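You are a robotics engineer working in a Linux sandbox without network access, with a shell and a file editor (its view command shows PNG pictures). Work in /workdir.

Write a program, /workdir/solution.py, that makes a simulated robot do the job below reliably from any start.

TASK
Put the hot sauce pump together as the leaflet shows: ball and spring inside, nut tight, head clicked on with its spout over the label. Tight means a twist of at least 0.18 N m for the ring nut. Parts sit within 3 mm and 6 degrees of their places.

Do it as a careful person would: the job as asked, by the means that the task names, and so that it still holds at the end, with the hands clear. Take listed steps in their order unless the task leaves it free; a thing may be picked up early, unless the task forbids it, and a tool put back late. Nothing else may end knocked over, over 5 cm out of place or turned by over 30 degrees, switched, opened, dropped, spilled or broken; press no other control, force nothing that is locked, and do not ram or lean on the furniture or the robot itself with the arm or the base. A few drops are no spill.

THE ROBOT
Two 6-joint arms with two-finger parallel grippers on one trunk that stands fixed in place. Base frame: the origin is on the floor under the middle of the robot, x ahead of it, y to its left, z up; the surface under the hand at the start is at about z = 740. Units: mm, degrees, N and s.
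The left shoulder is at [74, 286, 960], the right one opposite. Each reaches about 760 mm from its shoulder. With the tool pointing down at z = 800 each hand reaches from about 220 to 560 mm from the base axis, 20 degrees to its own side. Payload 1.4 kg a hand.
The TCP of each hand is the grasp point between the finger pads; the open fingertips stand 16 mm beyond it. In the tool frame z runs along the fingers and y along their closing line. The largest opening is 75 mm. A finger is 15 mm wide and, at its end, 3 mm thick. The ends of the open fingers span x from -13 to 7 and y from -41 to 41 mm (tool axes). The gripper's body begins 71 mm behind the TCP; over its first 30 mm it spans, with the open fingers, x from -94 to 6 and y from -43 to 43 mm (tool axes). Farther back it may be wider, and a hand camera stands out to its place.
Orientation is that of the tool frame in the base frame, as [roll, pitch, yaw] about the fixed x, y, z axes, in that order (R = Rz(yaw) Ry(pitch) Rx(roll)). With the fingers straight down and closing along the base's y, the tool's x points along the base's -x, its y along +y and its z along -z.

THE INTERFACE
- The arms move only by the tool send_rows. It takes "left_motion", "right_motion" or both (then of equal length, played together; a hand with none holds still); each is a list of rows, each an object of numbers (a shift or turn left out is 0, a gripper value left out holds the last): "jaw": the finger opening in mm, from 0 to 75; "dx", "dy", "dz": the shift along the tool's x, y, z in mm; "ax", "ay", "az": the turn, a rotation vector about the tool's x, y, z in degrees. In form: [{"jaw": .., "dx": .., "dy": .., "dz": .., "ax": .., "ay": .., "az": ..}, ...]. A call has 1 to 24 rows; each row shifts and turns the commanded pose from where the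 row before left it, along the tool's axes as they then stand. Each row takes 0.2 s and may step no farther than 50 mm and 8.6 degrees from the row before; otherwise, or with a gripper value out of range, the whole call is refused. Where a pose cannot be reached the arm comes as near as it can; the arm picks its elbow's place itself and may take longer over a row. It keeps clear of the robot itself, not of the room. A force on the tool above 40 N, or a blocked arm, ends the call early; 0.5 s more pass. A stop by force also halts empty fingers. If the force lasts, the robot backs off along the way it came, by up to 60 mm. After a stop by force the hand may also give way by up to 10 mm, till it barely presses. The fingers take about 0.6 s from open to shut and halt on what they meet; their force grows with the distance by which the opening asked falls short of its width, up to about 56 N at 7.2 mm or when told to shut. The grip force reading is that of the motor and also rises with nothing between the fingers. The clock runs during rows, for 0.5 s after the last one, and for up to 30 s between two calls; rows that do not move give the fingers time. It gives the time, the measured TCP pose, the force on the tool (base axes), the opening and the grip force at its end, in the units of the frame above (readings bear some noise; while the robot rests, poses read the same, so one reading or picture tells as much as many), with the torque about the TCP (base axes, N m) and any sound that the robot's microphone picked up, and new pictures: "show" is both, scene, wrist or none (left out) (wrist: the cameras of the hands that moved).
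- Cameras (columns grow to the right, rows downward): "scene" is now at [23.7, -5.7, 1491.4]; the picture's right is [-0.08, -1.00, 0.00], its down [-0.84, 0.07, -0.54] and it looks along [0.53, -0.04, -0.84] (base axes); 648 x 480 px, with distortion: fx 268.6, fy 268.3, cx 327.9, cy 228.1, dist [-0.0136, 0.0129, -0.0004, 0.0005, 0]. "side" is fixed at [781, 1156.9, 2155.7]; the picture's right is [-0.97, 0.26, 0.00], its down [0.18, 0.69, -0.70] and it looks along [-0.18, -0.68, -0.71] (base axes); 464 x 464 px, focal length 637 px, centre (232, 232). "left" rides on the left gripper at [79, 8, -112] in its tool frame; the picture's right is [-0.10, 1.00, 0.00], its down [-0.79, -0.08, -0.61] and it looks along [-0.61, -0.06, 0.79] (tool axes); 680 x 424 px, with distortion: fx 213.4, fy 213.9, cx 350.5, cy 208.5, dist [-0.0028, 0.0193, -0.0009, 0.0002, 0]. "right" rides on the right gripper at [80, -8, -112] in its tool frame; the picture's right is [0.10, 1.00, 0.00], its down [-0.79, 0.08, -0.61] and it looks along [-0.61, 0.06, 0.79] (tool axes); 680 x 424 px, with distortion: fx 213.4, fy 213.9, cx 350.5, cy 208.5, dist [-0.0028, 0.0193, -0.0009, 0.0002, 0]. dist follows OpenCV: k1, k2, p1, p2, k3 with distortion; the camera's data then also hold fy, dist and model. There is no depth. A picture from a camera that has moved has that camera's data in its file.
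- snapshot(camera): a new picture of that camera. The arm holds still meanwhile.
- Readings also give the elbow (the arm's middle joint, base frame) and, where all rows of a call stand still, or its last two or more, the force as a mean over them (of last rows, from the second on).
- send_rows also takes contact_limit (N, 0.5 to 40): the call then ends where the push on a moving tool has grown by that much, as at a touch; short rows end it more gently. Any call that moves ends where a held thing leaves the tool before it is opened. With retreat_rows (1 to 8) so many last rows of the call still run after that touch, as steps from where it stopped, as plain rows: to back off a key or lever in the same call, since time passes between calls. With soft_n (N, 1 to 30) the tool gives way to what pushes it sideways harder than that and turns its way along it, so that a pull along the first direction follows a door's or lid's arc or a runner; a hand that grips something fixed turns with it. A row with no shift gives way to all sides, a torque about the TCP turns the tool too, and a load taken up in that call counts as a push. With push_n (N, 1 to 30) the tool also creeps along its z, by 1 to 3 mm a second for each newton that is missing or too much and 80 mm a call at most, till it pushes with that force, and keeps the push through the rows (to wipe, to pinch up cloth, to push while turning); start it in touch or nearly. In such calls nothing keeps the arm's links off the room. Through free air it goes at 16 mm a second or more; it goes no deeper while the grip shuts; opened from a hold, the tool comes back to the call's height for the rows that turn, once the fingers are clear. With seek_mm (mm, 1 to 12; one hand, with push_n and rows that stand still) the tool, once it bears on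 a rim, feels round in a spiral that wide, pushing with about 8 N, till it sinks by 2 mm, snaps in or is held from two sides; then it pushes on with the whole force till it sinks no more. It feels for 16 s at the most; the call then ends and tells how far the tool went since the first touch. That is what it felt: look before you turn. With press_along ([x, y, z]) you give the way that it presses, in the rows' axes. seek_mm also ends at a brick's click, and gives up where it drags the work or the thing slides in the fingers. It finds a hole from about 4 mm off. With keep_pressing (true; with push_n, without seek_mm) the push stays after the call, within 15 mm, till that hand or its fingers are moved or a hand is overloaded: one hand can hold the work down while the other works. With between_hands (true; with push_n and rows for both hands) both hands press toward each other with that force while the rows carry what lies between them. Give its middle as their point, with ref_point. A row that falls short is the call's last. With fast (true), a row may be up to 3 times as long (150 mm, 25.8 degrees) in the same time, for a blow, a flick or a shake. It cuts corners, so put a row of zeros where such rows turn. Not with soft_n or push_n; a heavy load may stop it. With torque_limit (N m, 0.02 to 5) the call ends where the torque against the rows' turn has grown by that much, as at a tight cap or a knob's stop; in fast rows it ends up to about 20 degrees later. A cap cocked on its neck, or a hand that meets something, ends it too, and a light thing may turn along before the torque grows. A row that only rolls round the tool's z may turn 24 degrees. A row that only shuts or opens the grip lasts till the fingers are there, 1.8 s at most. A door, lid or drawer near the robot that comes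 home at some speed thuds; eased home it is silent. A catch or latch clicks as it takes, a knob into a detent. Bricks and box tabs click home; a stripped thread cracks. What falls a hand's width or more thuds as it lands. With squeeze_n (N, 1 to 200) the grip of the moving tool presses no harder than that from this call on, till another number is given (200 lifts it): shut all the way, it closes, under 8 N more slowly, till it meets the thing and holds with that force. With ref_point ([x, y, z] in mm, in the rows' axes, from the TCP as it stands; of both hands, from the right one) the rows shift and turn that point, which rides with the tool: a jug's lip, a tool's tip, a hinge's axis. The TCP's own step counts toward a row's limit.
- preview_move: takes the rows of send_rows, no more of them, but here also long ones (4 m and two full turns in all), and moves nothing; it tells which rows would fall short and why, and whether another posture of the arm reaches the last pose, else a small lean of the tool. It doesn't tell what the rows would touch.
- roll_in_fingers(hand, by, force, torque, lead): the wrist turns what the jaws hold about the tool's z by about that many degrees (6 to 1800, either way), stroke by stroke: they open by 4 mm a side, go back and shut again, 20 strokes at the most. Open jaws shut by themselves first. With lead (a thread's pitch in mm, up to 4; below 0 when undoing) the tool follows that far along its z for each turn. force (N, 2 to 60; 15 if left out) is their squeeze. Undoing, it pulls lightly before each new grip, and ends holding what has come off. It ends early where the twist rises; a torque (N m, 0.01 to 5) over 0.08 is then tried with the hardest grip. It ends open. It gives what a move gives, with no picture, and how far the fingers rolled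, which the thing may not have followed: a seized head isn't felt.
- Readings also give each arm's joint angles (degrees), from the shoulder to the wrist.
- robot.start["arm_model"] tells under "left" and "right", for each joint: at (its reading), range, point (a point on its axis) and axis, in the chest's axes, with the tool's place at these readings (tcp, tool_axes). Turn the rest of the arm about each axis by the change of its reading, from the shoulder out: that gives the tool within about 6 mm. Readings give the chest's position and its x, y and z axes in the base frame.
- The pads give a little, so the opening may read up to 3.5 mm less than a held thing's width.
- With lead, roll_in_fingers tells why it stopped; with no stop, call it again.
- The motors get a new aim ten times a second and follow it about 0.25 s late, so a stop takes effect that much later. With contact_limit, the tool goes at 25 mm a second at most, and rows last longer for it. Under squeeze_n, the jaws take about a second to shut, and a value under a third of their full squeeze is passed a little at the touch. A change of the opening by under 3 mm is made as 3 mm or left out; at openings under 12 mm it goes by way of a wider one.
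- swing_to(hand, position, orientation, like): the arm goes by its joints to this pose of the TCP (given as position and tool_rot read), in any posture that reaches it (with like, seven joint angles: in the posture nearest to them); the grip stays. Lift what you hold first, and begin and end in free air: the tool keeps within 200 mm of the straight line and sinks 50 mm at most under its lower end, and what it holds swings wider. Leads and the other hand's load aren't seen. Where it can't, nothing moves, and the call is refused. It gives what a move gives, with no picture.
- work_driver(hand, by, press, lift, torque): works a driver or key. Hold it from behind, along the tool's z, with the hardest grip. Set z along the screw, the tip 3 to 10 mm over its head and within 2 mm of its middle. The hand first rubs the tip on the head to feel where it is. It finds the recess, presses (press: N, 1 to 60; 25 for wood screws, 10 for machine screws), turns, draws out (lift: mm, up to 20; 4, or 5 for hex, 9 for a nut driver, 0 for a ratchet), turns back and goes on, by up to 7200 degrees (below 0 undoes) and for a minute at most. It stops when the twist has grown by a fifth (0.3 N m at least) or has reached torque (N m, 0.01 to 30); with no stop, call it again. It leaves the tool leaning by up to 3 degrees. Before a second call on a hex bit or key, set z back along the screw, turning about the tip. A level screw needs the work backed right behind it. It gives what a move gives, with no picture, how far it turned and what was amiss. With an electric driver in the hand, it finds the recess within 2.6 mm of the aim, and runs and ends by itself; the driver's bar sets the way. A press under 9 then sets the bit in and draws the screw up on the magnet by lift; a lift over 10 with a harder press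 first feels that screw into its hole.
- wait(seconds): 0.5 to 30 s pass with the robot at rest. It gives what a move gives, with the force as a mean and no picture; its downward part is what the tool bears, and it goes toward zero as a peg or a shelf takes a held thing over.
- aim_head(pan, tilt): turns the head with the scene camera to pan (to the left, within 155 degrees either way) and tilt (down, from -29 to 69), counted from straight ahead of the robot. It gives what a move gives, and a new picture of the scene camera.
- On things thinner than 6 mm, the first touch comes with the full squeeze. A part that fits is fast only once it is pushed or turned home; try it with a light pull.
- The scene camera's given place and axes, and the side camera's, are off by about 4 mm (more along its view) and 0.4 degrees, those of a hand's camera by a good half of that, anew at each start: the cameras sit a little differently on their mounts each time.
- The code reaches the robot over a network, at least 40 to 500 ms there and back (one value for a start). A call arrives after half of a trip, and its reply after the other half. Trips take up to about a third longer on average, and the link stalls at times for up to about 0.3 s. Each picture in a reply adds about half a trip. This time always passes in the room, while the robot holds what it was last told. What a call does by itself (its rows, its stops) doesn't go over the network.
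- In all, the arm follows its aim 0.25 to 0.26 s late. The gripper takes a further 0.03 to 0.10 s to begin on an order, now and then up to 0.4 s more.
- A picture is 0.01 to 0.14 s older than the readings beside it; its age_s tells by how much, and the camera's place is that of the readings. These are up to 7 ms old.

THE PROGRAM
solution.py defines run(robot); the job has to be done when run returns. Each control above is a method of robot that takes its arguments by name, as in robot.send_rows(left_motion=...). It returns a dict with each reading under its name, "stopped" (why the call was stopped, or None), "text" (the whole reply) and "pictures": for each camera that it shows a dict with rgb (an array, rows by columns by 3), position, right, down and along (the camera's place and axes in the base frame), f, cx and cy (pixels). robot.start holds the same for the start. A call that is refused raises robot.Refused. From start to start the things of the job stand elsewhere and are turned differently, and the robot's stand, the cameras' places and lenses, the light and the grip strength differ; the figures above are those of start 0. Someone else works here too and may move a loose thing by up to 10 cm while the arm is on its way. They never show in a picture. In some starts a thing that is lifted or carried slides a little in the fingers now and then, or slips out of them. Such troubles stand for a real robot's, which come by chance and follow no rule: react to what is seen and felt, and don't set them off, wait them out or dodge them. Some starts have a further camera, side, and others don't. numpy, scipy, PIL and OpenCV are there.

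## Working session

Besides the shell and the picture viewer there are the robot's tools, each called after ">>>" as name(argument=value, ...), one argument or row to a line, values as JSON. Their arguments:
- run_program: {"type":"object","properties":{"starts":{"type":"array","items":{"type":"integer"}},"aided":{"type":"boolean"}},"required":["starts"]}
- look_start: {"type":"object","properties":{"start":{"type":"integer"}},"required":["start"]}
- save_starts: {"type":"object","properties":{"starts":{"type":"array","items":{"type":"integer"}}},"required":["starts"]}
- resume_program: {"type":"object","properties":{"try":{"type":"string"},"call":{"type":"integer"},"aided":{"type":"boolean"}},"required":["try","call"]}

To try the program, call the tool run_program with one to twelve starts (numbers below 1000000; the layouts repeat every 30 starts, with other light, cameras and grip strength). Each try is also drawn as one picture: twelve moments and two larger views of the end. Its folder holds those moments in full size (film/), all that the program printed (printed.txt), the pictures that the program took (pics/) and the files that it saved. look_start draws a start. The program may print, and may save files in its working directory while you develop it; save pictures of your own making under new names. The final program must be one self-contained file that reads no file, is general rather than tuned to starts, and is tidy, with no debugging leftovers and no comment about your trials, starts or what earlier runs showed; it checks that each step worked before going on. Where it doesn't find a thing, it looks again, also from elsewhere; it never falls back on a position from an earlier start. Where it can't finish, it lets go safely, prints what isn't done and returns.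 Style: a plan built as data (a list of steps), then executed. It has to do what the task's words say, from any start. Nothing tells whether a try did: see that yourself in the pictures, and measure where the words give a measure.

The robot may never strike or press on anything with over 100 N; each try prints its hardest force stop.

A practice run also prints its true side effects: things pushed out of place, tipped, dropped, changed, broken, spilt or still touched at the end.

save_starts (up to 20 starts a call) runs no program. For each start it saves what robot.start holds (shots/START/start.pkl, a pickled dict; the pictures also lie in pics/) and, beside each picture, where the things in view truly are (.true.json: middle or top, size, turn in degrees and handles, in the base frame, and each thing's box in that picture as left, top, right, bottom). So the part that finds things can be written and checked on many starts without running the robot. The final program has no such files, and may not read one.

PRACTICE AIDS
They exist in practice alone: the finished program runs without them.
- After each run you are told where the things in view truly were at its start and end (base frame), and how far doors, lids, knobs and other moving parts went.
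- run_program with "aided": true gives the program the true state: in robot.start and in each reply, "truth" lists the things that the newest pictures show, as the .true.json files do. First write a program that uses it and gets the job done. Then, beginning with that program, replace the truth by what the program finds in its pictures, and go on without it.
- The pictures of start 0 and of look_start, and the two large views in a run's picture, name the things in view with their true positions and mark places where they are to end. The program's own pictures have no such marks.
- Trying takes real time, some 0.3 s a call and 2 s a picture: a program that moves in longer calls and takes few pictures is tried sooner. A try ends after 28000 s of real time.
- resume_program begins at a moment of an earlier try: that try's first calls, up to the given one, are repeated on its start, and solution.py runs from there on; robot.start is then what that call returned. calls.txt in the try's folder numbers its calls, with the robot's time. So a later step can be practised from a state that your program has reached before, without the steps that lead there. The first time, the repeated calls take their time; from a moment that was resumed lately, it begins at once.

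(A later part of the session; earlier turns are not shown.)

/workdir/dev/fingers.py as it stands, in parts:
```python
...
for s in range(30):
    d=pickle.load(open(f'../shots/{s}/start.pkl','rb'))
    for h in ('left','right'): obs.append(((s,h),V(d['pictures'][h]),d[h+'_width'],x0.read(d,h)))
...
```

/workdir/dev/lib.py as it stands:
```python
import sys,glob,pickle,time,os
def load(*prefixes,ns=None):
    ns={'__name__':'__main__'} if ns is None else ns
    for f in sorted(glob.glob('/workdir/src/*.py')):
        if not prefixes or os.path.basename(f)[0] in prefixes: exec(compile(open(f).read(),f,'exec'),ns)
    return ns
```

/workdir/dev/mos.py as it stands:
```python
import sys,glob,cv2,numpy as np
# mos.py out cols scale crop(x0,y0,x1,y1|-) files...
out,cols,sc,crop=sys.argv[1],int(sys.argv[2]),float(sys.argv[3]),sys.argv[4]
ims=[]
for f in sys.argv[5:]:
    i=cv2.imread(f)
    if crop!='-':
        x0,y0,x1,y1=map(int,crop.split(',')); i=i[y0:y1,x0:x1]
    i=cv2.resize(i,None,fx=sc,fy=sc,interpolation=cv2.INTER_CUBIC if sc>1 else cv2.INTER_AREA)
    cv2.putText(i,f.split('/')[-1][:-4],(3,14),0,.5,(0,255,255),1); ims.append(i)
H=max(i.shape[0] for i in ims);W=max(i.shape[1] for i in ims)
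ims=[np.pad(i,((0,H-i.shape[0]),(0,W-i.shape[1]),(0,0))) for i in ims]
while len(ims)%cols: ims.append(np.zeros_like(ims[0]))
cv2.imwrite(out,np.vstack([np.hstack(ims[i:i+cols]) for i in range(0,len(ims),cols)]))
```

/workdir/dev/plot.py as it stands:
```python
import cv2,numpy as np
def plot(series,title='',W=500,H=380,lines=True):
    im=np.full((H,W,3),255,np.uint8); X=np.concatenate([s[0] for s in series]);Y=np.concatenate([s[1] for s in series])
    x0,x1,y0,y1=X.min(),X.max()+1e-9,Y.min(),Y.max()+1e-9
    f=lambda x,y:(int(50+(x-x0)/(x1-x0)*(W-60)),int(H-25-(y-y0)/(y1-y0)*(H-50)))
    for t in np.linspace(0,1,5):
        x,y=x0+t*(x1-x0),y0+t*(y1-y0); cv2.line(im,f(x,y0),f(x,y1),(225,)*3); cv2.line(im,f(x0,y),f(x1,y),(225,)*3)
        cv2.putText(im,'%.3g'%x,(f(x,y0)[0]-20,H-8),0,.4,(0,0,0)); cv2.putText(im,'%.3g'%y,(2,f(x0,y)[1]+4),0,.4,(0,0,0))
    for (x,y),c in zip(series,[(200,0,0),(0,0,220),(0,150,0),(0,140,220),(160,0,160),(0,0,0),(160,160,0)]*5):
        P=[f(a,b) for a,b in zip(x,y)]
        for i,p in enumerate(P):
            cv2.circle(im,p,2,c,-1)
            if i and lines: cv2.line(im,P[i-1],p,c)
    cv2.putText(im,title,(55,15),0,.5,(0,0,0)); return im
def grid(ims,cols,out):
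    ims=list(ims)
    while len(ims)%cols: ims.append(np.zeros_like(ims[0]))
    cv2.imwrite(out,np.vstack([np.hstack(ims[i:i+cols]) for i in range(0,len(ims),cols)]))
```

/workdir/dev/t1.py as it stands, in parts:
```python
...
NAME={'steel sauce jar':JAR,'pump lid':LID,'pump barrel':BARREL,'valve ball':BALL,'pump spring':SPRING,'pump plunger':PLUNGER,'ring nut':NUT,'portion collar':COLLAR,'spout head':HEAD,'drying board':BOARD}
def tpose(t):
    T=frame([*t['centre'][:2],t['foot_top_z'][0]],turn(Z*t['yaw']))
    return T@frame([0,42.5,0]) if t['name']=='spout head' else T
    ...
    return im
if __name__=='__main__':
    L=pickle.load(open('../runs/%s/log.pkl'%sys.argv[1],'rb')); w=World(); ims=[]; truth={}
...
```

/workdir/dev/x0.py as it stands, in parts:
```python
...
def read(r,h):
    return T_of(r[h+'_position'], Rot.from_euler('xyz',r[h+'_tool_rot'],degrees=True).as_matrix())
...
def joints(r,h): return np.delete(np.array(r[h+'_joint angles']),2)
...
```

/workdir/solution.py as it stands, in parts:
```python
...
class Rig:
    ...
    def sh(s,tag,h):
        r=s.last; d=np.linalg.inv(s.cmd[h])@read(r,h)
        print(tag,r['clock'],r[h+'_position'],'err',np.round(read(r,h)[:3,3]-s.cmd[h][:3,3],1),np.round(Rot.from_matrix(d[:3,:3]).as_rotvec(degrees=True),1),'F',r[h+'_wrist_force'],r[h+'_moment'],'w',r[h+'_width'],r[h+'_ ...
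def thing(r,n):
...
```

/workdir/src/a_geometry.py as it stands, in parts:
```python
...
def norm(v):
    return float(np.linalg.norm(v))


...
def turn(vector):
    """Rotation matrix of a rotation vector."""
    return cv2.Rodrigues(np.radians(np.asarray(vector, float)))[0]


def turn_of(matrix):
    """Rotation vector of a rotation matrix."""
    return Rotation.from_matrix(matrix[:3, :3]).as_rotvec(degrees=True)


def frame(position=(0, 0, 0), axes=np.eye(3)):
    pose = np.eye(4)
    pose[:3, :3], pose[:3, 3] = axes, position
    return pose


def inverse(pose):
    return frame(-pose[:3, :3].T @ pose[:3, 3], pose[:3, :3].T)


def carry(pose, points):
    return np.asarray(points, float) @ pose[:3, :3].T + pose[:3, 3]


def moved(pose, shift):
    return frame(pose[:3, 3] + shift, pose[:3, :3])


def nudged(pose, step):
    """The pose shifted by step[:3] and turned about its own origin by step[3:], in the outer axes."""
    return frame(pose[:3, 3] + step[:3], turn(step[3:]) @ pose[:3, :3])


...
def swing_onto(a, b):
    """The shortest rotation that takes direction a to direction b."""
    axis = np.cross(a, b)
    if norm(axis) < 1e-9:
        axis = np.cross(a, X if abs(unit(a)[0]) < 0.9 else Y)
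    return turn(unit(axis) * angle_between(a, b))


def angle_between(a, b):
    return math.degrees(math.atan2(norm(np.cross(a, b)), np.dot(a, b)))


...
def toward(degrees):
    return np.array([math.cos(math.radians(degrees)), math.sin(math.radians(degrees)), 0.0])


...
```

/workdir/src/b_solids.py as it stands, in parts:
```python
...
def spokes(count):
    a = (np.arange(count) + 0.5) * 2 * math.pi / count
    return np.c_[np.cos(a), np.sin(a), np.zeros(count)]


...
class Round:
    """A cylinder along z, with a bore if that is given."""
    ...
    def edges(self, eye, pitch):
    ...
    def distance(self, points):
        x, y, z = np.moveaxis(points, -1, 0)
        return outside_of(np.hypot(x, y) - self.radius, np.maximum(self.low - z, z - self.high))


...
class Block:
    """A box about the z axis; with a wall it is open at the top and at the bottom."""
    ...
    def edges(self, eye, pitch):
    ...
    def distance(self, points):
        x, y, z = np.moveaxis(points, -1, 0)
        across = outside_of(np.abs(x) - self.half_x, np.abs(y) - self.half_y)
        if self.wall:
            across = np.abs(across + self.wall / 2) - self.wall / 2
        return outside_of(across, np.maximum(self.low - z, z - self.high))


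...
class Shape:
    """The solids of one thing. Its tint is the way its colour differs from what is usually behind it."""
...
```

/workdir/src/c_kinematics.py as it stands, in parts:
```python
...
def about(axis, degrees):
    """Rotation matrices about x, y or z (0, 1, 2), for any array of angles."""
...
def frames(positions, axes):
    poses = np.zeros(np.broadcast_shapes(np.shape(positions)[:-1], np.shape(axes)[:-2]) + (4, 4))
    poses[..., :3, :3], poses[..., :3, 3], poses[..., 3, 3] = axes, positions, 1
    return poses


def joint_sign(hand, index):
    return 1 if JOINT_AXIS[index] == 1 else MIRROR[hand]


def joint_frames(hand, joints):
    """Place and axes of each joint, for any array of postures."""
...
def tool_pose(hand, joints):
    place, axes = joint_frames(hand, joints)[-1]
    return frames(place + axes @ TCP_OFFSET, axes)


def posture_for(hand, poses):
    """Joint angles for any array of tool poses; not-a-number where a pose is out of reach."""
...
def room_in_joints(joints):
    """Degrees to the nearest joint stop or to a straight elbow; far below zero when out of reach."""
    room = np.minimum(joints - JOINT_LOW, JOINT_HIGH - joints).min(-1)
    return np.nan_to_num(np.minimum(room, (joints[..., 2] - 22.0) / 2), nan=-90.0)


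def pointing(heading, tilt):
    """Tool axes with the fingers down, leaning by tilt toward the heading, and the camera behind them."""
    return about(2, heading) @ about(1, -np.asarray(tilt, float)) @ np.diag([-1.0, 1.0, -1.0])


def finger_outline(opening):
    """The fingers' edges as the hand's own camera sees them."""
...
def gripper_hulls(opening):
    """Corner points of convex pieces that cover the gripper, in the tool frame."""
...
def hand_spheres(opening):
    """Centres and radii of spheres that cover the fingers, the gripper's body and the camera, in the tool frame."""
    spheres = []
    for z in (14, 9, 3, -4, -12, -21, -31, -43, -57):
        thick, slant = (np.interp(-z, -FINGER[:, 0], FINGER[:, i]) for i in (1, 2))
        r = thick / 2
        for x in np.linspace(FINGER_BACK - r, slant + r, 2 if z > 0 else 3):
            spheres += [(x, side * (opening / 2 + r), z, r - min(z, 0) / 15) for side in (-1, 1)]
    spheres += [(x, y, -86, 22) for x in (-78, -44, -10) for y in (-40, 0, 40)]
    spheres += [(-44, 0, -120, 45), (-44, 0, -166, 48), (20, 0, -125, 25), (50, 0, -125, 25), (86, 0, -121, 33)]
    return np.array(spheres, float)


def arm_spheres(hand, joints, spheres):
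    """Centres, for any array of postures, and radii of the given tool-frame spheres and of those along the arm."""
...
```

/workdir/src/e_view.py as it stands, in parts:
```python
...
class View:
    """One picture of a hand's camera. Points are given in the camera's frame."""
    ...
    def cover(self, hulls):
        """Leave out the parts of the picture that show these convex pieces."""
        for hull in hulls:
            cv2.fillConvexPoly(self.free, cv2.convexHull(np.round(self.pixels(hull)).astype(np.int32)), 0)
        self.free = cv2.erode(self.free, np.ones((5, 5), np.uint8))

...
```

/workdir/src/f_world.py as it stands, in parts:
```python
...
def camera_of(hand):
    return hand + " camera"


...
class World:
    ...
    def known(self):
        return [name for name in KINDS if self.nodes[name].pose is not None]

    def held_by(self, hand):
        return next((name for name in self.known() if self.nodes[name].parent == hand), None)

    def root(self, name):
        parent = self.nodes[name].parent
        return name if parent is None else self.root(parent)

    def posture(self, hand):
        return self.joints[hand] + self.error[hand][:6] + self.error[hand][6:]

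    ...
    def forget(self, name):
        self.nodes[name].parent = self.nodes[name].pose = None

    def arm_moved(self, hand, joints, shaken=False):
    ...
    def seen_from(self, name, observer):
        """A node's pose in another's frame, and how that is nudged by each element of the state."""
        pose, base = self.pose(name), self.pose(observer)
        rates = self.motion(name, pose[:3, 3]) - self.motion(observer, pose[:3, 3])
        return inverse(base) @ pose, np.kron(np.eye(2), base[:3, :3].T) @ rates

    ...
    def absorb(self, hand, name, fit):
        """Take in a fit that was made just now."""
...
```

View /workdir/v/a.png

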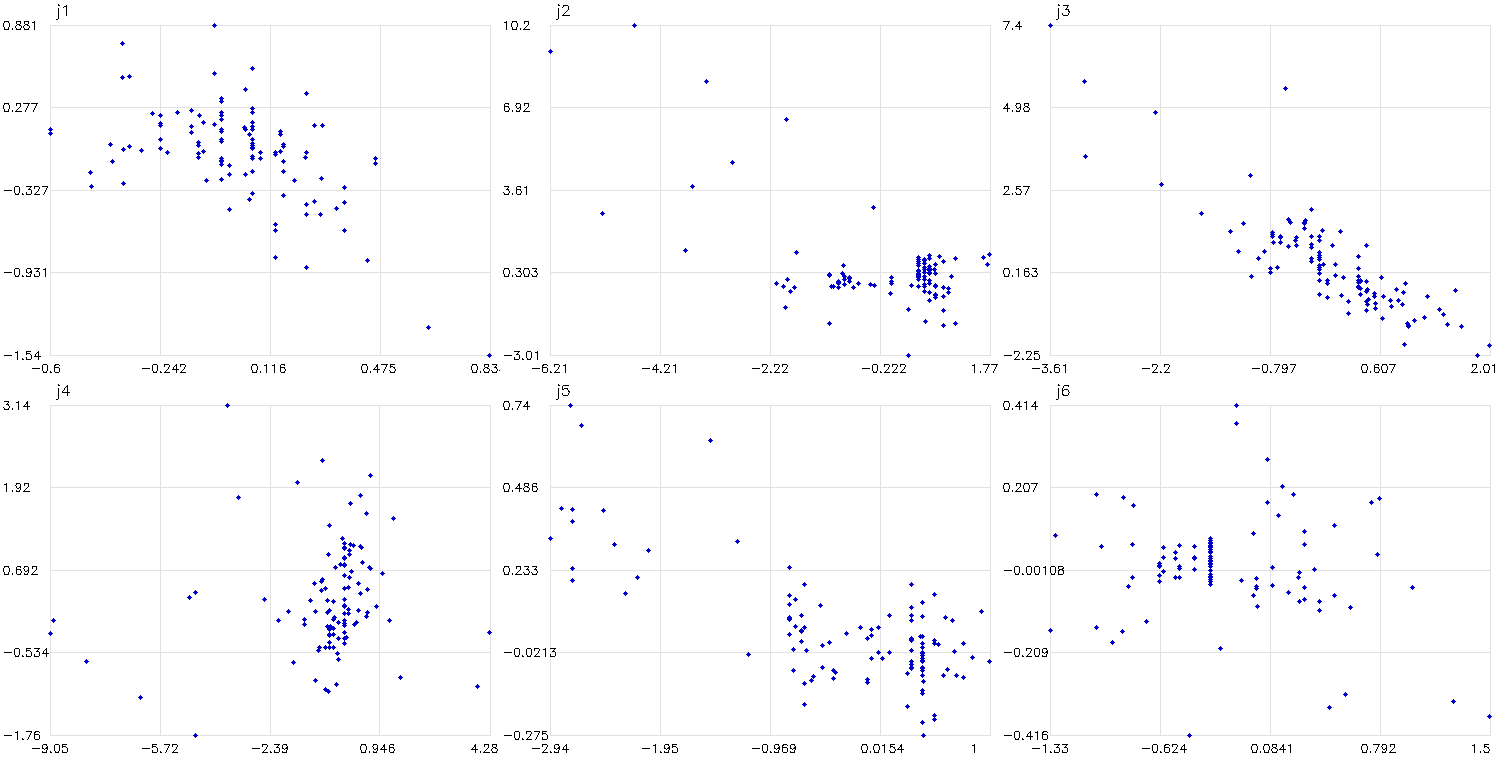

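```bash
cd /workdir; cat > src/g_rig.py <<'E'
# --------------------------------------------------------------------------- moving the arms
# Postures are true joint angles; the motors are told them less the joint offsets known so far.
# The joints stick, so moves that must end accurately carry a fading shake that frees them.

STIFFNESS = np.array([1.4, 1.4, 1.4, 0.175, 0.175, 0.175])     # N m a degree
SHAKE = np.array([0.6, 1.5, -1.5, 1.4, 1.1, 2.2])
ROW_NAMES = ("dx", "dy", "dz", "ax", "ay", "az")
ROWS_A_CALL = 24
OPEN = 75.0


class Trouble(Exception):
    """A step did not go as it should."""


def between(a, b, share):
    return nudged(a, share * gap(b, a))


class Rig:
    def __init__(self, robot, world):
        self.robot, self.world = robot, world
        self.reply, self.aim, self.goal, self.trim = None, {}, {}, {hand: np.zeros(6) for hand in HANDS}
        self.take(robot.start)
        for hand in HANDS:
            self.lose_aim(hand)

    def take(self, reply, shaken=None):
        self.reply = reply
        for hand in HANDS:
            self.world.arm_moved(hand, np.delete(np.array(reply[hand + "_joint angles"], float), 2), hand == shaken)
        return reply

    def width(self, hand):
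        return self.reply[hand + "_width"]

    def read_pose(self, hand):
        axes = Rotation.from_euler("xyz", self.reply[hand + "_tool_rot"], degrees=True).as_matrix()
        return frame(self.reply[hand + "_position"], axes)

    def lose_aim(self, hand):
        """After a move that the robot ended by itself, carry on from where the arm stands."""
        self.aim[hand] = tool_pose(hand, self.world.joints[hand])
        self.goal[hand] = self.world.posture(hand)

    def motor_angles(self, hand, postures):
        return np.clip(postures - self.world.error[hand][:6] + self.trim[hand], JOINT_LOW + 0.5, JOINT_HIGH - 0.5)

    def play(self, hand, postures, extra=0.0, jaw=None, shaken=False, **options):
        """Send one row for each posture, with extra degrees on top of each."""
        postures = np.array(postures)
        rows = []
        for pose in tool_pose(hand, self.motor_angles(hand, postures) + extra):
            step = inverse(self.aim[hand]) @ pose
            count = math.ceil(max(norm(step[:3, 3]) / 48, norm(turn_of(step)) / 8.3, 0.1))
            for share in np.arange(count):
                part = inverse(between(np.eye(4), step, share / count)) @ between(np.eye(4), step, (share + 1) / count)
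                rows.append(dict(zip(ROW_NAMES, map(float, np.r_[part[:3, 3], turn_of(part)]))))
            self.aim[hand] = pose
        self.goal[hand] = postures[-1]
        if jaw is not None:
            rows[0]["jaw"] = float(jaw)
        show = options.pop("show", "none")
        for first in range(0, len(rows), ROWS_A_CALL):
            last = first + ROWS_A_CALL >= len(rows)
            reply = self.robot.send_rows(**{hand + "_motion": rows[first:first + ROWS_A_CALL]}, **options,
                                         show=show if last else "none")
            self.take(reply, hand if shaken else None)
            if reply["stopped"]:
                self.lose_aim(hand)
                raise Trouble(f"the {hand} arm stopped: {reply['stopped']}")
        return reply

    def hold(self, hand, count=1, **options):
        """Rows that leave the aim where it is."""
        row = {"dz": 0.0} if "jaw" not in options else {"jaw": float(options.pop("jaw"))}
        return self.take(self.robot.send_rows(**{hand + "_motion": [row] * count}, **options))

    def set_jaw(self, hand, opening, **options):
        self.hold(hand, 3, jaw=np.clip(opening, 0, OPEN), **options)

    def anchor(self, hand):
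        """Tell the robot the aim outright, so that later rows start from a known pose."""
        angles = self.motor_angles(hand, self.goal[hand])
        pose = tool_pose(hand, angles)
        try:
            self.take(self.robot.swing_to(
                hand=hand, position=pose[:3, 3].tolist(), like=np.insert(angles, 2, 0.0).tolist(),
                orientation=Rotation.from_matrix(pose[:3, :3]).as_euler("xyz", degrees=True).tolist()))
            self.aim[hand] = pose
        except self.robot.Refused:
            pass

    def line_to(self, hand, pose, pace):
        """Postures along the straight line from the present goal to a tool pose."""
        start = tool_pose(hand, self.goal[hand])
        step = gap(pose, start)
        count = math.ceil(max(norm(step[:3]) / pace, norm(step[3:]) / (pace / 4), 0.1))
        postures = posture_for(hand, np.array([nudged(start, step * (i + 1) / count) for i in range(count)]))
        if room_in_joints(postures).min() < -2:
            raise Trouble(f"the {hand} arm cannot reach that far")
        return postures

    def glide(self, hand, pose, pace=12.0, **options):
        return self.play(hand, self.line_to(hand, pose, pace), **options)

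    def ease(self, hand, pose, pace=6.0, shake=1.0, fade=14, **options):
        """Glide to a pose under a shake that then fades out."""
        postures = self.line_to(hand, pose, pace)
        postures = np.r_[postures, np.tile(postures[-1], (fade + 1, 1))]
        left = np.arange(len(postures))[::-1]
        beat = np.where((left[:, None] + np.array([1, 0, 0, 0, 1, 1])) // 2 % 2, 1, -1)
        extra = shake * SHAKE * beat * np.minimum(left / fade, 1)[:, None] ** 0.8
        return self.play(hand, postures, extra, shaken=True, **options)

    def learn_sag(self, hand):
        """After an eased move in free air: aim off by part of what the joints still fall short."""
        short = self.goal[hand] - self.world.joints[hand] - self.world.error[hand][:6]
        self.trim[hand] = self.trim[hand] + 0.5 * np.clip(short, -4, 4)

    def yielding(self, hand, posture, force):
        """Degrees by which to aim beyond a posture so that the TCP exerts this force."""
        tcp = tool_pose(hand, posture)[:3, 3]
        torques = [joint_sign(hand, i) * axes[:, JOINT_AXIS[i]] @ np.cross(tcp - place, force) / 1000
                   for i, (place, axes) in enumerate(joint_frames(hand, posture))]
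        return torques / STIFFNESS


E
cat > src/h_plan.py <<'E'
# --------------------------------------------------------------------------- choosing grips and paths

HEADINGS = np.arange(0.0, 360.0, 15.0)
TILTS = np.array([-60.0, -45, -30, -15, 0, 10, 20, 30, 40, 50, 60, 75, 90, -75, -90])
PLATFORM = Shape([Block(250, 480, 0, 895, at=frame((-80, 0, 0))), Round(70, 895, 1500)])
BOARD_TOP = 14.0
PARKED = np.array([-35.0, -10.0, 95.0, 70.0, 90.0, 0.0])
RAISED = np.array([0.0, 0.0, 72.0, 72.0, 90.0, 0.0])
HOVER = 45.0
LIFT = 35.0


def is_lying(pose):
    return pose[2, 2] < 0.7


def pad_point(depth):
    """The middle of the pads, this far behind the fingertips."""
    return np.array([np.interp(depth, (4, 10), (1.0, -2.5)), 0.0, FINGER_TIP - depth])


def grips_on(name, lying=False):
    """Tool poses in a thing's frame, for each heading and tilt."""
    kind = KINDS[name]
    pad = pad_point(5.0 if lying else kind.grip_depth)
    axes = pointing(HEADINGS[:, None], TILTS)
    corners = np.array([(FINGER_BACK, 0, FINGER_TIP), (FINGER[0, 2], 0, FINGER_TIP)]) - pad
    height = np.maximum(kind.grip_height, kind.grip_floor - (axes @ corners.T)[..., 2, :].min(-1))
    return frames(height[..., None] * Z - axes @ pad, axes)


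def approach_opening(name):
    return min(OPEN, max(KINDS[name].grip_width + 26, 48))


def release_opening(name):
    return KINDS[name].grip_width + 12


def thing_spheres(name, pose):
    """Spheres that cover a thing at this pose."""
    kind = KINDS[name]
    if name == LID:
        spheres = [(x, y, 8, 14) for x in (-46, -23, 0, 23, 46) for y in (-66, -44, -22, 0, 22, 44, 66)]
    elif name == JAR:
        spheres = [(x, y, z, 25) for x in (-35, 0, 35) for y in (-55, -18, 18, 55) for z in (22, 60, 95)]
    elif name == HEAD:
        spheres = [(0, 0, 15, 20)] + [(0, y, 14, 14) for y in (-30, -52, -74, -94)]
    else:
        r = min(kind.radius, kind.height / 2)
        ring = spokes(6 if kind.radius > r + 3 else 1) * (kind.radius - r)
        spheres = [(x, y, z, r) for x, y, _ in ring for z in np.linspace(r, kind.height - r, int(kind.height / r))]
    spheres = np.array(spheres, float)
    return np.c_[carry(pose, spheres[:, :3]), spheres[:, 3]]


class Planner:
    def __init__(self, world):
        self.world = world
        self.fixtures = [(PLATFORM, np.eye(4), 2000.0)]

    def obstacles(self, without=()):
        """Shape, pose and outer radius of everything that stands about."""
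        world = self.world
        return self.fixtures + [
            (KINDS[name].shape, world.pose(name), math.hypot(KINDS[name].radius, KINDS[name].height))
            for name in world.known() if name not in without and world.root(name) not in HANDS]

    def clearance(self, hand, postures, spheres, obstacles):
        """The least distance from the arm and its spheres to the table, the obstacles and the other arm."""
        centres, radii = arm_spheres(hand, postures, spheres)
        room = centres[..., 2] - TABLE
        for shape, pose, reach in obstacles:
            near = np.linalg.norm(centres - pose[:3, 3], axis=-1) < reach + radii + 40
            if near.any():
                room[near] = np.minimum(room[near], shape.distance(carry(inverse(pose), centres[near])))
        other = HANDS[hand == HANDS[0]]
        for centre, radius in zip(*arm_spheres(other, self.world.posture(other), np.array([(-20, 0, -90, 125.0)]))):
            room = np.minimum(room, np.linalg.norm(centres - centre, axis=-1) - radius)
        return (room - radii).min(-1)

    def costs(self, hand, tools, shifts, backs, opening, obstacles):
        """The cost of each tool pose, which must also work shifted by each shift and drawn back by each back."""
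        variants = [frames(tools[..., :3, 3] + shift, tools[..., :3, :3]) for shift in shifts]
        variants += [tools @ frame((0, 0, -back)) for back in backs]
        postures = posture_for(hand, np.stack([tools] + variants, -3))
        room = room_in_joints(postures).min(-1)
        cost = np.full(room.shape, np.inf)
        able = room > 3.5
        if able.any():
            spheres = hand_spheres(opening)
            spheres[spheres[:, 2] > 5, 3] -= 4
            clear = self.clearance(hand, postures[able], spheres, obstacles)
            clear = np.minimum(clear.min(-1), 16) + 0.2 * np.minimum(clear.mean(-1), 16)
            wrist = np.abs(postures[able][:, 0] - JOINT_ZERO)
            fair = 60 / np.minimum(room[able], 20) + 40 / np.maximum(clear, 1) + wrist[:, 4] / 12 + wrist[:, 5] / 40
            cost[able] = np.where(clear > 3, fair, np.inf)
        return cost

    def pick_costs(self, hand, name, pose, grips):
        obstacles = self.obstacles([name]) + [(KINDS[name].shape, pose, 200.0)]
        return self.costs(hand, pose @ grips, [LIFT * Z], [HOVER / 2, HOVER], approach_opening(name), obstacles)

    def place_costs(self, hand, name, pose, grips, rise):
        obstacles = self.obstacles([name])
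        return self.costs(hand, pose @ grips, [rise * Z], [HOVER], release_opening(name), obstacles)

    def route(self, hand, start, end, opening):
        """Postures that lead from start to end, as directly as leaves room."""
        held = self.world.held_by(hand)
        spheres = hand_spheres(opening)
        if held:
            spheres = np.r_[spheres, thing_spheres(held, self.world.nodes[held].pose)]
        obstacles = self.obstacles()
        at_ends = np.minimum(self.clearance(hand, np.array([start, end]), spheres, obstacles), 28) - 3
        best, most = None, -np.inf
        for first, second in ((0, 0), (0.15, 0.15), (0.3, 0.3), (0.5, 0.2), (0.2, 0.5), (0.55, 0.55), (1, 1)):
            stops = [start] + [q + share * (RAISED - q) * (0, 1, 1, 1, 0.5, 0) for q, share in ((start, first), (end, second))]
            path = spaced(hand, stops + [end])
            tips = tool_pose(hand, path)[:, :3, 3]
            needed = np.minimum.reduce([np.full(len(path), 28.0)] + [
                room + 0.2 * np.linalg.norm(tips - tip, axis=1) for room, tip in zip(at_ends, tips[[0, -1]])])
            spare = (self.clearance(hand, path, spheres, obstacles) - needed).min()
            if spare > most:
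                best, most = path, spare
            if spare >= 0:
                break
        return best[1:]


def spaced(hand, stops, pace=26.0):
    """Postures on the way through the stops, a row's length apart."""
    path = [stops[0]]
    for a, b in zip(stops, stops[1:]):
        fine = tool_pose(hand, a + np.linspace(0, 1, 9)[:, None] * (b - a))
        steps = np.abs([gap(p, q) for p, q in zip(fine, fine[1:])]).sum(0)
        count = math.ceil(max(norm(steps[:3]) / pace, norm(steps[3:]) / 6.5, np.abs(b - a).max() / 7))
        path += [a + (b - a) * (i + 1) / count for i in range(count)]
    return np.array(path + [stops[-1]])


E
cat > dev/tp.py <<'E'
from t1 import *
load('g','h',ns=globals())
def world_of(s):
    d=pickle.load(open(f'../shots/{s}/start.pkl','rb')); w=World(); import json
    for h in HANDS: w.arm_moved(h,PARKED)
    for f in glob.glob(f'../shots/{s}/pics/*.true.json'):
        j=json.load(open(f))
        for t in (j if isinstance(j,list) else j['things']):
            if t['name'] in NAME: w.put(NAME[t['name']],tpose(t),ON_TABLE)
    return w
if __name__=='__main__':
  for s in range(30):
    w=world_of(s); p=Planner(w); o=[]; t=time.time()
    for n in w.known():
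        if n in (JAR,BOARD): continue
        x=''
        for h in HANDS:
            c=p.pick_costs(h,n,w.pose(n),grips_on(n)).min(0); ok=TILTS[np.isfinite(c)]
            if len(ok): x+=h[0].upper()+'%d'%ok[np.abs(ok).argmin()]
        o.append(n[:3]+':'+(x or '-----'))
    print(s,' '.join(o),round(time.time()-t,1))
E
cat tab.py | head -20; cd dev; python tp.py
```

```text
import json,glob,pickle
ab={'drying board':'brd','portion collar':'col','pump barrel':'bar','pump lid':'lid','pump plunger':'plu','pump spring':'spr','ring nut':'nut','spout head':'head','steel sauce jar':'jar','valve ball':'ball'}
for s in range(30):
    T={}
    for f in glob.glob(f'shots/{s}/pics/*.true.json'):
        for t in json.load(open(f))['things']:
            T.setdefault(t['name'],t)
    d=pickle.load(open(f'shots/{s}/start.pkl','rb'))
    print('==',s,d.get('head pan, tilt'),d['pictures']['scene']['f'],d['pictures']['left']['f'], {tuple(t['size']) for t in T.values()}-{(160,130,44),(24,24,14),(39,39,104),(112,152,30),(26,26,81),(24,23,40),(50,50,21),(38,123,29),(110,150,113),(14,14,14)}, min(t['foot_top_z'][0] for t in T.values()))
    print('   ',' '.join(f"{ab.get(n,n)}({t['centre'][0]:.0f},{t['centre'][1]:.0f}{'^' if t['foot_top_z'][0]>741 else ''}{','+str(int(t['yaw'])) if ab.get(n) in('jar','head','lid') else ''}{' T' if t['tilt'] else ''})" for n,t in sorted(T.items())))
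0 lid:L0R40 nut:R0 hea:L0R50 bar:R40 plu:L60R50 col:L0R0 spr:R0 0.2
1 lid:L0R-15 nut:L0R0 hea:L20 bar:R0 plu:L0R0 col:L0 spr:L-15R0 bal:L30R30 0.2
2 lid:L0R0 nut:R0 hea:L0 bar:L-15R0 plu:R0 col:L0R0 spr:L30R0 bal:L40R0 0.2
3 lid:L0R-30 nut:R0 hea:L0 bar:R-15 plu:R0 col:L0R30 spr:R30 bal:R0 0.2
4 lid:L0R0 nut:R0 hea:L0 bar:L40R40 plu:L0R0 col:L20R0 spr:L50R-15 bal:R0 0.2
5 lid:L50R40 nut:R0 hea:L0 bar:L75R0 plu:R-30 col:L0 spr:R0 bal:R0 0.2
6 lid:L0 nut:R-30 hea:L0 bar:L50R0 plu:L0R0 col:L0 spr:R0 bal:R0 0.2
7 lid:L40 nut:R40 hea:L0R50 bar:L-15R0 plu:R0 col:L0R40 spr:R0 bal:L0R0 0.2
8 lid:L0R0 nut:R0 hea:L40 bar:R0 plu:R0 col:----- spr:R0 bal:R-30 0.2
9 lid:L0R0 nut:R0 hea:L0 bar:L-15R0 plu:R0 col:R-15 spr:L40R0 bal:R0 0.2
10 lid:L0R40 nut:L-15R0 hea:L-15R50 bar:R0 plu:L-15R0 col:L0R0 spr:L0R0 bal:R0 0.2
11 lid:L0R-30 nut:R0 hea:L0R40 bar:L0R0 plu:----- col:L-15R0 spr:R-30 bal:R0 0.2
12 lid:L0R30 nut:R-30 hea:L0 bar:L75R0 plu:R30 col:L0 spr:L0R0 bal:R0 0.2
13 lid:L0R-15 nut:L30R0 hea:L20 bar:R0 plu:R0 col:L0R0 spr:R0 bal:R0 0.2
14 lid:L0R0 nut:----- hea:L0 bar:R0 plu:L-30R0 col:L0 spr:R0 bal:R0 0.2
15 lid:L0 nut:R0 hea:L0R30 bar:L-15R0 plu:L0R0 col:L0 spr:L40R0 0.2
16 lid:L0R0 nut:R-15 hea:L0R40 bar:L50R0 plu:R0 col:L0R0 spr:L-15R0 bal:R0 0.2
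17 lid:L20 nut:L30R0 hea:L0R0 bar:R0 plu:L-15R0 col:L0R30 spr:R-15 bal:R0 0.2
18 lid:L-30R50 nut:R0 hea:L0R40 bar:L50R30 plu:R0 col:L0R40 spr:L0R0 bal:R10 0.2
19 lid:L0 nut:R-30 hea:----- bar:L-15R0 plu:R0 col:L0R0 spr:R0 bal:R0 0.2
20 lid:L0 nut:R0 hea:L40 bar:L0R0 plu:R-30 col:L0R-15 spr:L50R0 bal:L0R0 0.2
21 lid:L0 nut:L40R0 hea:L0 bar:L40R-30 plu:L-30R0 col:L0R0 spr:R0 bal:L0R0 0.2
22 lid:L0R30 nut:R0 hea:R50 bar:L-15R0 plu:R0 col:----- spr:R0 bal:R0 0.1
23 lid:L0R20 nut:R0 hea:L0R40 bar:L30R0 plu:L40R0 col:L0R0 spr:R-15 bal:L20R0 0.2
24 lid:L0R20 nut:R0 hea:L0R40 bar:L40R0 plu:R0 col:L-15 spr:R0 bal:R0 0.2
25 lid:L40 nut:L20R0 hea:L20 bar:R0 plu:L60R0 col:L0 spr:----- bal:L-15R-15 0.1
26 lid:L0R0 nut:L40R0 hea:L0 bar:R0 plu:L50R0 col:L0R0 spr:R0 0.2
27 lid:L0R0 nut:R30 hea:L0 bar:L40R0 plu:R0 col:L0R10 spr:R0 bal:R0 0.2
28 lid:L0R-15 nut:L30R0 hea:L0R-30 bar:R-15 plu:R0 col:L0 spr:R0 bal:L-15R0 0.2
29 lid:L-15 nut:R-15 hea:L0R30 bar:L0R40 plu:L50R0 col:L0 spr:L-30R0 bal:----- 0.2
```

```bash
cd /workdir; python - <<'E'
s=open('src/c_kinematics.py').read()
s=s.replace("(20, 0, -125, 25), (50, 0, -125, 25), (86, 0, -121, 33)]","(20, 0, -128, 22), (52, 0, -128, 20)]\n    spheres += [(87, y, -118, 20) for y in (-14, 14)]")
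open('src/c_kinematics.py','w').write(s)
s=open('src/h_plan.py').read()
s=s.replace("TILTS = np.array([-60.0, -45, -30, -15, 0, 10, 20, 30, 40, 50, 60, 75, 90, -75, -90])","TILTS = np.array([-90.0, -75, -60, -45, -30, -15, 0, 10, 20, 30, 38, 45, 50, 55, 60, 75, 90])")
s=s.replace("HEADINGS = np.arange(0.0, 360.0, 15.0)","HEADINGS = np.arange(0.0, 360.0, 10.0)")
open('src/h_plan.py','w').write(s)
E
cd dev; sed -i 's/w=world_of(s); p=Planner(w)/w=world_of(s); w.forget(JAR); p=Planner(w)/' tp.py; python tp.py | grep -E "\-\-\-|^(7|8|20|22|25|29) "
cd ..; python dev/mos.py v/a.png 2 2.0 - shots/4/pics/000_side.png shots/6/pics/000_side.png 2>&1 | tail -1; ls shots/*/pics/*side.png | head -30
```

```text
7 lid:L45 nut:R38 hea:L0R50 bar:L-15R0 plu:R0 col:L0R38 spr:R0 bal:L0R0 0.3
8 lid:L0R0 nut:L45R0 hea:L38 bar:R0 plu:R0 col:L50R45 spr:R0 bal:R-30 0.3
20 lid:L0 nut:R0 hea:L38 bar:L0R0 plu:R30 col:L0R-15 spr:L45R0 bal:L0R0 0.3
22 lid:L0R-30 nut:R0 hea:R38 bar:L-15R0 plu:R0 col:R38 spr:R0 bal:R0 0.2
25 lid:L38 nut:L-15R0 hea:L20 bar:L75R0 plu:L60R0 col:L0R45 spr:L55 bal:L-15R0 0.2
29 lid:L20 nut:R-15 hea:L0R-30 bar:L0R45 plu:L45R0 col:L0 spr:L-30R0 bal:----- 0.3

shots/0/pics/000_side.png
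shots/11/pics/000_side.png
shots/12/pics/000_side.png
shots/17/pics/000_side.png
shots/24/pics/000_side.png
shots/27/pics/000_side.png
shots/4/pics/000_side.png
shots/7/pics/000_side.pnggrep: warning: stray \ before -
grep: warning: stray \ before -
```

```bash
cd /workdir; cat > src/i_eyes.py <<'E'
# --------------------------------------------------------------------------- looking

TRACKING_RANGE = 430.0


class Eyes:
    def __init__(self, rig, world):
        self.rig, self.world = rig, world
        self.finger_fits = dict.fromkeys(HANDS, 0)
        self.view, self.scores = None, {}
        for hand in HANDS:
            picture = rig.reply["pictures"][hand]
            axes = Rotation.from_matrix(np.c_[picture["right"], picture["down"], picture["along"]]).as_matrix()
            seat = inverse(rig.read_pose(hand)) @ frame(picture["position"], axes)
            world.put(camera_of(hand), world.pose(hand) @ seat, CAMERA_SEAT, hand)

    def develop(self, hand):
        """The hand's picture in the latest reply, with its own gripper left out."""
        world, opening = self.world, self.rig.width(hand)
        view = View(self.rig.reply["pictures"][hand])
        if self.finger_fits[hand] < 4 and opening > 70:
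            fit = world.fit(view, hand, hand, finger_outline(opening))
            if fit.score > 0.55:
                world.absorb(hand, hand, fit)
                self.finger_fits[hand] += 1
        view.cover([carry(inverse(world.nodes[camera_of(hand)].pose), hull) for hull in gripper_hulls(opening)])
        return view

    def study(self, hand):
        """Bring what is known up to date from the latest picture; gives the score of each thing that it should show."""
        world = self.world
        self.view, self.scores = self.develop(hand), {}
        for name in world.known():
            if norm(world.seen_from(name, camera_of(hand))[0][:3, 3]) < TRACKING_RANGE:
                fit = world.fit(self.view, hand, name)
                if fit.edges is not None and fit.edges.share > 0.2:
                    self.scores[name] = fit.score
                    if fit.score > GOOD_FIT:
                        world.absorb(hand, name, fit)
        return self.scores

    def look(self, hand):
        self.rig.hold(hand, show="wrist")
        return self.study(hand)


E
cat > src/k_skills.py <<'E'
# --------------------------------------------------------------------------- handling

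IN_HAND = (0.8, 0.25, 0.8, 0.6, 1.5, 1.0)


@dataclass
class Fitting:
    """A part and what it goes into or onto. Heights are those of its foot, in the frame of that base."""
    part: str
    base: str
    rim: float      # where it begins to enter
    seat: float     # where it comes to rest
    play: float     # how far off the axis it may be as it enters


@dataclass
class Move:
    """A way to take a thing and to put it down: the hand, and its pose on the thing at either end."""
    cost: float
    hand: str
    grip: np.ndarray
    tool: np.ndarray


class Worker:
    def __init__(self, robot):
        self.world = World()
        self.rig = Rig(robot, self.world)
        self.eyes = Eyes(self.rig, self.world)
        self.planner = Planner(self.world)

    def travel(self, hand, posture, **options):
        rig = self.rig
        rig.play(hand, self.planner.route(hand, rig.goal[hand], posture, rig.width(hand)), **options)

    def park(self, hand):
        if np.abs(self.rig.goal[hand] - PARKED).max() > 5:
            self.travel(hand, PARKED)
            self.rig.anchor(hand)

    def settle(self, hand, pose, **options):
        """Ease to a pose in free air and look from there."""
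        self.rig.ease(hand, pose, show="wrist", **options)
        self.rig.learn_sag(hand)
        return self.eyes.study(hand)

    def best_move(self, name, goals, rise):
        """The cheapest way to bring a thing to one of these poses."""
        pose, best = self.world.pose(name), Move(np.inf, None, None, None)
        grips = grips_on(name, is_lying(pose))
        for hand in HANDS:
            pick = self.planner.pick_costs(hand, name, pose, grips) + np.abs(TILTS - 5) / 5
            for goal in goals:
                place = self.planner.place_costs(hand, name, goal, grips, rise)
                spun = np.broadcast_to(place.argmin(0), place.shape) if not KINDS[name].symmetry else np.indices(place.shape)[0]
                total = pick + np.take_along_axis(place, spun, 0)
                i, j = np.unravel_index(total.argmin(), total.shape)
                if total[i, j] < best.cost:
                    best = Move(total[i, j], hand, grips[i, j], goal @ grips[spun[i, j], j])
        return best

    def pick(self, name, move):
        hand, rig, world, kind = move.hand, self.rig, self.world, KINDS[name]

        def tool(back=0.0):
            return world.pose(name) @ move.grip @ frame((0, 0, -back))

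        self.park(HANDS[hand == HANDS[0]])
        rig.trim[hand] = np.zeros(6)
        rig.set_jaw(hand, approach_opening(name))
        self.travel(hand, posture_for(hand, tool(HOVER + 15)) if room_in_joints(posture_for(hand, tool(HOVER + 15))) > 2 else posture_for(hand, tool(HOVER)))
        rig.anchor(hand)
        self.eyes.look(hand)
        self.settle(hand, tool(HOVER / 2 + 5), pace=10)
        for attempt in range(4):
            self.settle(hand, tool(), shake=0.9)
            miss = carry(inverse(world.pose(hand)), tool()[:3, 3])
            self.note("pick miss", miss)
            if (np.abs(miss) < (1.8, 3.0, 1.6)).all():
                break
        before = world.pose(name)
        rig.set_jaw(hand, 0, squeeze_n=kind.squeeze)
        rig.hold(hand, 2)
        self.note("grip", rig.width(hand), rig.reply[hand + "_grip_force"])
        if not -5 < rig.width(hand) - kind.grip_width < 3:
            raise Trouble(f"the fingers did not close on the {name}")
        held = world.pose(hand)
        off_middle = carry(inverse(held) @ before, Z * kind.grip_height)[1]
        world.put(name, moved(before, -off_middle * held[:3, 1]), IN_HAND, hand)
        rig.glide(hand, moved(tool_pose(hand, rig.goal[hand]), LIFT * Z), pace=8, show="wrist")
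        self.eyes.study(hand)

    def tool_for(self, hand, name, goal, like):
        """The tool pose, turned as little as may be from like, that brings the held thing to the goal."""
        held = self.world.nodes[name].pose
        axes = goal[:3, :3]
        if not KINDS[name].symmetry:
            axes = (like @ held)[:3, :3]
            axes = swing_onto(axes[:, 2], goal[:3, 2]) @ axes
        return frame(goal[:3, 3], axes) @ inverse(held)

    def goal_on(self, fitting, height, spin=0.0):
        base = self.world.pose(fitting.base)
        return frame(carry(base, Z * height), self.world.pose(JAR)[:3, :3] @ turn(Z * spin))

    def insert(self, fitting, move):
        hand, name, rig, world = move.hand, fitting.part, self.rig, self.world
        spin = 180.0 * (name == LID and (move.tool @ inverse(move.grip))[:3, 0] @ world.pose(JAR)[:3, 0] < 0)

        def tool(height):
            return self.tool_for(hand, name, self.goal_on(fitting, height, spin), move.tool)

        def miss(height):
            return gap(world.pose(hand) @ world.nodes[name].pose, tool(height) @ world.nodes[name].pose)

        self.travel(hand, posture_for(hand, tool(fitting.rim + 25)))
        rig.anchor(hand)
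        self.settle(hand, tool(fitting.rim + 25))
        for attempt in range(5):
            self.settle(hand, tool(fitting.rim + 5))
            off = miss(fitting.rim + 5)
            self.note("align", off)
            if norm(off[:2]) < fitting.play:
                break
        tips = carry(inverse(world.nodes[name].pose), [(x, 0, FINGER_TIP) for x in (FINGER_BACK, FINGER[0, 2])])[:, 2].min()
        let_go = max(fitting.seat, fitting.rim + 2 - tips) if fitting.base != PLUNGER else fitting.seat
        rig.ease(hand, tool(max(let_go, fitting.rim - 8)), pace=1.2, shake=0.9, fade=6, show="wrist")
        self.eyes.study(hand)
        self.note("entered", miss(max(let_go, fitting.rim - 8)))
        rig.ease(hand, tool(let_go), pace=3, shake=0.9, fade=8, show="wrist")
        self.eyes.study(hand)
        self.note("down", miss(let_go))
        return spin

    def release(self, hand, name, pose, spread, parent):
        rig = self.rig
        rig.set_jaw(hand, release_opening(name))
        self.world.put(name, pose, spread, parent)
        rig.trim[hand] = np.zeros(6)
        rig.glide(hand, tool_pose(hand, rig.goal[hand]) @ frame((0, 0, -HOVER)), pace=8, show="wrist")
        return self.eyes.study(hand)

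    def note(self, *things):
        pass


E
cat > dev/hook.py <<'E'

# ======================= development hooks
import sys, os, pickle, time, traceback
np.set_printoptions(precision=2, suppress=True, linewidth=170)
NAME={'steel sauce jar':JAR,'pump lid':LID,'pump barrel':BARREL,'valve ball':BALL,'pump spring':SPRING,'pump plunger':PLUNGER,'ring nut':NUT,'portion collar':COLLAR,'spout head':HEAD,'drying board':BOARD}
def tpose(t):
    T=frame([*t['centre'][:2],t['foot_top_z'][0]],turn(Z*t['yaw']))
    return T@frame([0,42.5,0]) if t['name']=='spout head' else T
class Dev: n=0; calls=0; truth={}; log=[]; fits={}; worker=None; keep=True
class Proxy:
    def __init__(s,r): s._r=r; s.start=r.start; s.Refused=r.Refused; s.upd(r.start)
    def upd(s,x):
        for t in x.get('truth',[]) or []: Dev.truth[NAME.get(t['name'],t['name'])]=t
    def __getattr__(s,k):
        f=getattr(s._r,k)
        def g(**a):
            Dev.calls+=1; x=f(**a); s.upd(x)
            import re
            m=re.findall(r'(?im)^.*(?:sound|heard|click|thud|crack).*$',x.get('text',''))
            if m: print('   SOUND',m)
            if x.get('stopped'): print('   STOPPED',k,x['stopped'])
            return x
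        return g
def tt(*names): return ' | '.join('%s %s z%s yaw%s tilt%s'%(n,[int(c) for c in Dev.truth[n]['centre'][:2]],[int(c) for c in Dev.truth[n]['foot_top_z']],Dev.truth[n]['yaw'],Dev.truth[n]['tilt']) for n in names if n in Dev.truth)
def _note(self,*a): print('  [%d %.0fs]'%(Dev.calls,self.rig.reply['clock']),*a); sys.stdout.flush()
Worker.note=_note
_fit=World.fit
def _f(self,view,hand,name,shape=None):
    f=_fit(self,view,hand,name,shape); Dev.fits[name]=f; return f
World.fit=_f
_study=Eyes.study
def _s(self,hand,*a,**k):
    Dev.fits={}; Dev.n+=1
    if Dev.keep: pickle.dump((hand,{k:v for k,v in self.rig.reply.items() if k!='pictures'}|{'pictures':{hand:self.rig.reply['pictures'][hand]}},self.world),open('w%03d.pkl'%Dev.n,'wb'))
    r=_study(self,hand,*a,**k); v=self.view
    im=cv2.resize((255*(v.colour[:,:,::-1]/255.)**.75).astype(np.uint8),None,fx=2,fy=2,interpolation=cv2.INTER_CUBIC)
    for n,f in Dev.fits.items():
        if f.edges is None: continue
        for p in f.edges.pixels*2+.5: cv2.circle(im,tuple((p*8).astype(int)),7,(0,255,0) if f.score>GOOD_FIT else (255,0,255),-1,cv2.LINE_AA,3)
    cv2.imwrite('o%03d.jpg'%Dev.n,im[::-1,::-1],[1,88])
    print('    pic',Dev.n,hand[0],' '.join('%s %.2f'%x for x in self.scores.items())); return r
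Eyes.study=_s
def ckpt(w,tag):
    r=w.rig.robot; w.rig.robot=None; v=w.eyes.view; w.eyes.view=None
    pickle.dump(w,open('ck_%s.pkl'%tag,'wb')); w.rig.robot=r; w.eyes.view=v; print('CKPT',tag,'call',Dev.calls); sys.stdout.flush()
class Unp(pickle.Unpickler):
    def find_class(s,m,n): return globals()[n] if n in globals() and isinstance(globals()[n],type) and not m.startswith(('numpy','scipy','builtins')) else super().find_class(m,n)
def restore(robot,path):
    w=Unp(open(path,'rb')).load(); w.rig.robot=robot; return w
def begin(robot):
    sys.stdout=open('out.txt','w',buffering=1); return Proxy(robot)
def from_truth(w):
    for n,t in Dev.truth.items():
        if n in KINDS and n not in w.world.known(): w.world.put(n,tpose(t),ON_TABLE)
E
cat > build.sh <<'E'
#!/bin/bash
# build.sh [dev files...]
cd /workdir; cat src/*.py "$@" > solution.py; python - <<'P'
s=open('/workdir/solution.py').read().rstrip('\n')+'\n'; open('/workdir/solution.py','w').write(s); compile(s,'solution.py','exec'); print(len(s.splitlines()),'lines')
P
E
chmod +x build.sh; cat > dev/m1.py <<'E'
FIT={LID:Fitting(LID,JAR,113,105,1.0),BARREL:Fitting(BARREL,LID,30,-71.5,1.0),BALL:Fitting(BALL,BARREL,104,10,3),SPRING:Fitting(SPRING,BARREL,104,25,1.5),PLUNGER:Fitting(PLUNGER,BARREL,104,65,0.8)}
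def quick_survey(w):
    for h in HANDS: w.rig.anchor(h); w.rig.play(h,spaced(h,[w.rig.goal[h],RAISED+[PARKED[0],0,0,0,0,0]])); w.park(h)
    for h in HANDS:
        for a,r,z,t,roll in ((0,380,960,15,0),(35,380,960,15,40),(35,330,950,0,-40)):
            T=frame(SHOULDER[h]*[1,1,0]+toward(a*MIRROR[h])*r+Z*z,pointing(a*MIRROR[h],t)@turn(Z*roll))
            w.travel(h,posture_for(h,T)); w.rig.hold(h,show='wrist'); from_truth(w); w.eyes.study(h)
        w.park(h)
def do(w,f):
    n=f.part; print('=====',n)
    goals=[w.goal_on(f,max(f.seat,f.rim-KINDS[n].grip_height+10),s) for s in ((0,180) if n==LID else (0,))]
    m=w.best_move(n,goals,f.rim+25-max(f.seat,f.rim-KINDS[n].grip_height+10)); print(m.hand,m.cost,'tilt',angle_between(m.grip[:3,2],-Z))
    w.pick(n,m); print(tt(n)); spin=w.insert(f,m); print(tt(n,f.base))
    w.release(m.hand,n,w.goal_on(f,f.seat,spin),(1,1,2,1,1,1),f.base); print(tt(n,f.base)); print('rel',w.world.nodes[n].pose[:3,3],turn_of(w.world.nodes[n].pose))
    if n in (BALL,SPRING): w.world.forget(n)
    ckpt(w,n)
def run(robot):
    robot=begin(robot)
    try:
        w=Worker(robot); quick_survey(w); print(w.world.error); ckpt(w,'survey')
        for n in FIT: do(w,FIT[n])
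    except Exception: traceback.print_exc(file=sys.stdout)
E
./build.sh dev/hook.py dev/m1.py
```

```text
1322 lines
```

>>> run_program(
  starts=[4],
  aided=true,
)

```text
start 4: the program ran to its end; ended at 19 s after 10 calls; force stops 0; side effects: none; picture: runs/010_start4/film.png
truly, at the start (base frame, mm): steel sauce jar middle [346.0, -123.0, 796.0], turned 90.0 degrees; pump lid middle [429.0, 75.0, 755.0], turned -80.0 degrees; pump barrel middle [603.0, 16.0, 792.0], turned 9.0 degrees; valve ball middle [354.0, -239.0, 747.0], turned 27.0 degrees; pump spring middle [592.0, -144.0, 760.0], turned 52.0 degrees; pump plunger middle [399.0, -29.0, 780.0], turned 169.0 degrees; portion collar middle [506.0, -52.0, 747.0], turned -179.0 degrees; ring nut middle [423.0, -511.0, 750.0], turned 74.0 degrees; spout head middle [583.0, 296.0, 754.0], turned 8.0 degrees; drying board middle [470.0, -280.0, 762.0], turned -90.0 degrees
truly, at the end (base frame, mm): steel sauce jar middle [346.0, -123.0, 796.0], turned 90.0 degrees; pump lid middle [429.0, 75.0, 755.0], turned -80.0 degrees; pump barrel middle [603.0, 16.0, 792.0], turned 9.0 degrees; pump spring middle [592.0, -144.0, 760.0], turned 52.0 degrees; pump plunger middle [399.0, -29.0, 780.0], turned 169.0 degrees; portion collar middle [506.0, -52.0, 747.0], turned -179.0 degrees; ring nut middle [423.0, -511.0, 750.0], turned 74.0 degrees; spout head middle [583.0, 296.0, 754.0], turned 8.0 degrees; drying board middle [470.0, -280.0, 762.0], turned -90.0 degrees
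```

```bash
cd /workdir; cat runs/010_start4/out.txt; wc -l src/*
```

```text
Traceback (most recent call last):
  File "solution.py", line 1320, in run
    w=Worker(robot); quick_survey(w); print(w.world.error); ckpt(w,'survey')
                     ~~~~~~~~~~~~^^^
  File "solution.py", line 1307, in quick_survey
    w.travel(h,posture_for(h,T)); w.rig.hold(h,show='wrist'); from_truth(w); w.eyes.study(h)
                                                                             ~~~~~~~~~~~~^^^
  File "solution.py", line 1280, in _s
    if Dev.keep: pickle.dump((hand,{k:v for k,v in self.rig.reply.items() if k!='pictures'}|{'pictures':{hand:self.rig.reply['pictures'][hand]}},self.world),open('w%03d.pkl'%Dev.n,'wb'))
                 ~~~~~~~~~~~^^^^^^^^^^^^^^^^^^^^^^^^^^^^^^^^^^^^^^^^^^^^^^^^^^^^^^^^^^^^^^^^^^^^^^^^^^^^^^^^^^^^^^^^^^^^^^^^^^^^^^^^^^^^^^^^^^^^^^^^^^^^^^^^^^^^^^^^^^^^^^^^^^^^^^^^^^^^^^
_pickle.PicklingError: Can't pickle <class '<run_path>.World'>: import of module '<run_path>' failed
   89 src/a_geometry.py
  200 src/b_solids.py
  131 src/c_kinematics.py
   49 src/d_parts.py
  174 src/e_view.py
  142 src/f_world.py
  128 src/g_rig.py
  141 src/h_plan.py
   46 src/i_eyes.py
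  146 src/k_skills.py
 1246 total
```

```bash
cd /workdir; python - <<'E'
s=open('dev/hook.py').read()
s=s.replace("class Dev:","""import types
_m=sys.modules['sol']=types.ModuleType('sol')
for _k,_v in list(globals().items()):
    if isinstance(_v,type) and _v.__module__==__name__: _v.__module__='sol'; setattr(_m,_k,_v)
class Dev:""",1)
s=s[:s.index("class Unp")]+"def restore(robot,path):\n    w=pickle.load(open(path,'rb')); w.rig.robot=robot; return w\n"+s[s.index("def begin"):]
open('dev/hook.py','w').write(s)
E
./build.sh dev/hook.py dev/m1.py
```

```text
1324 lines
```

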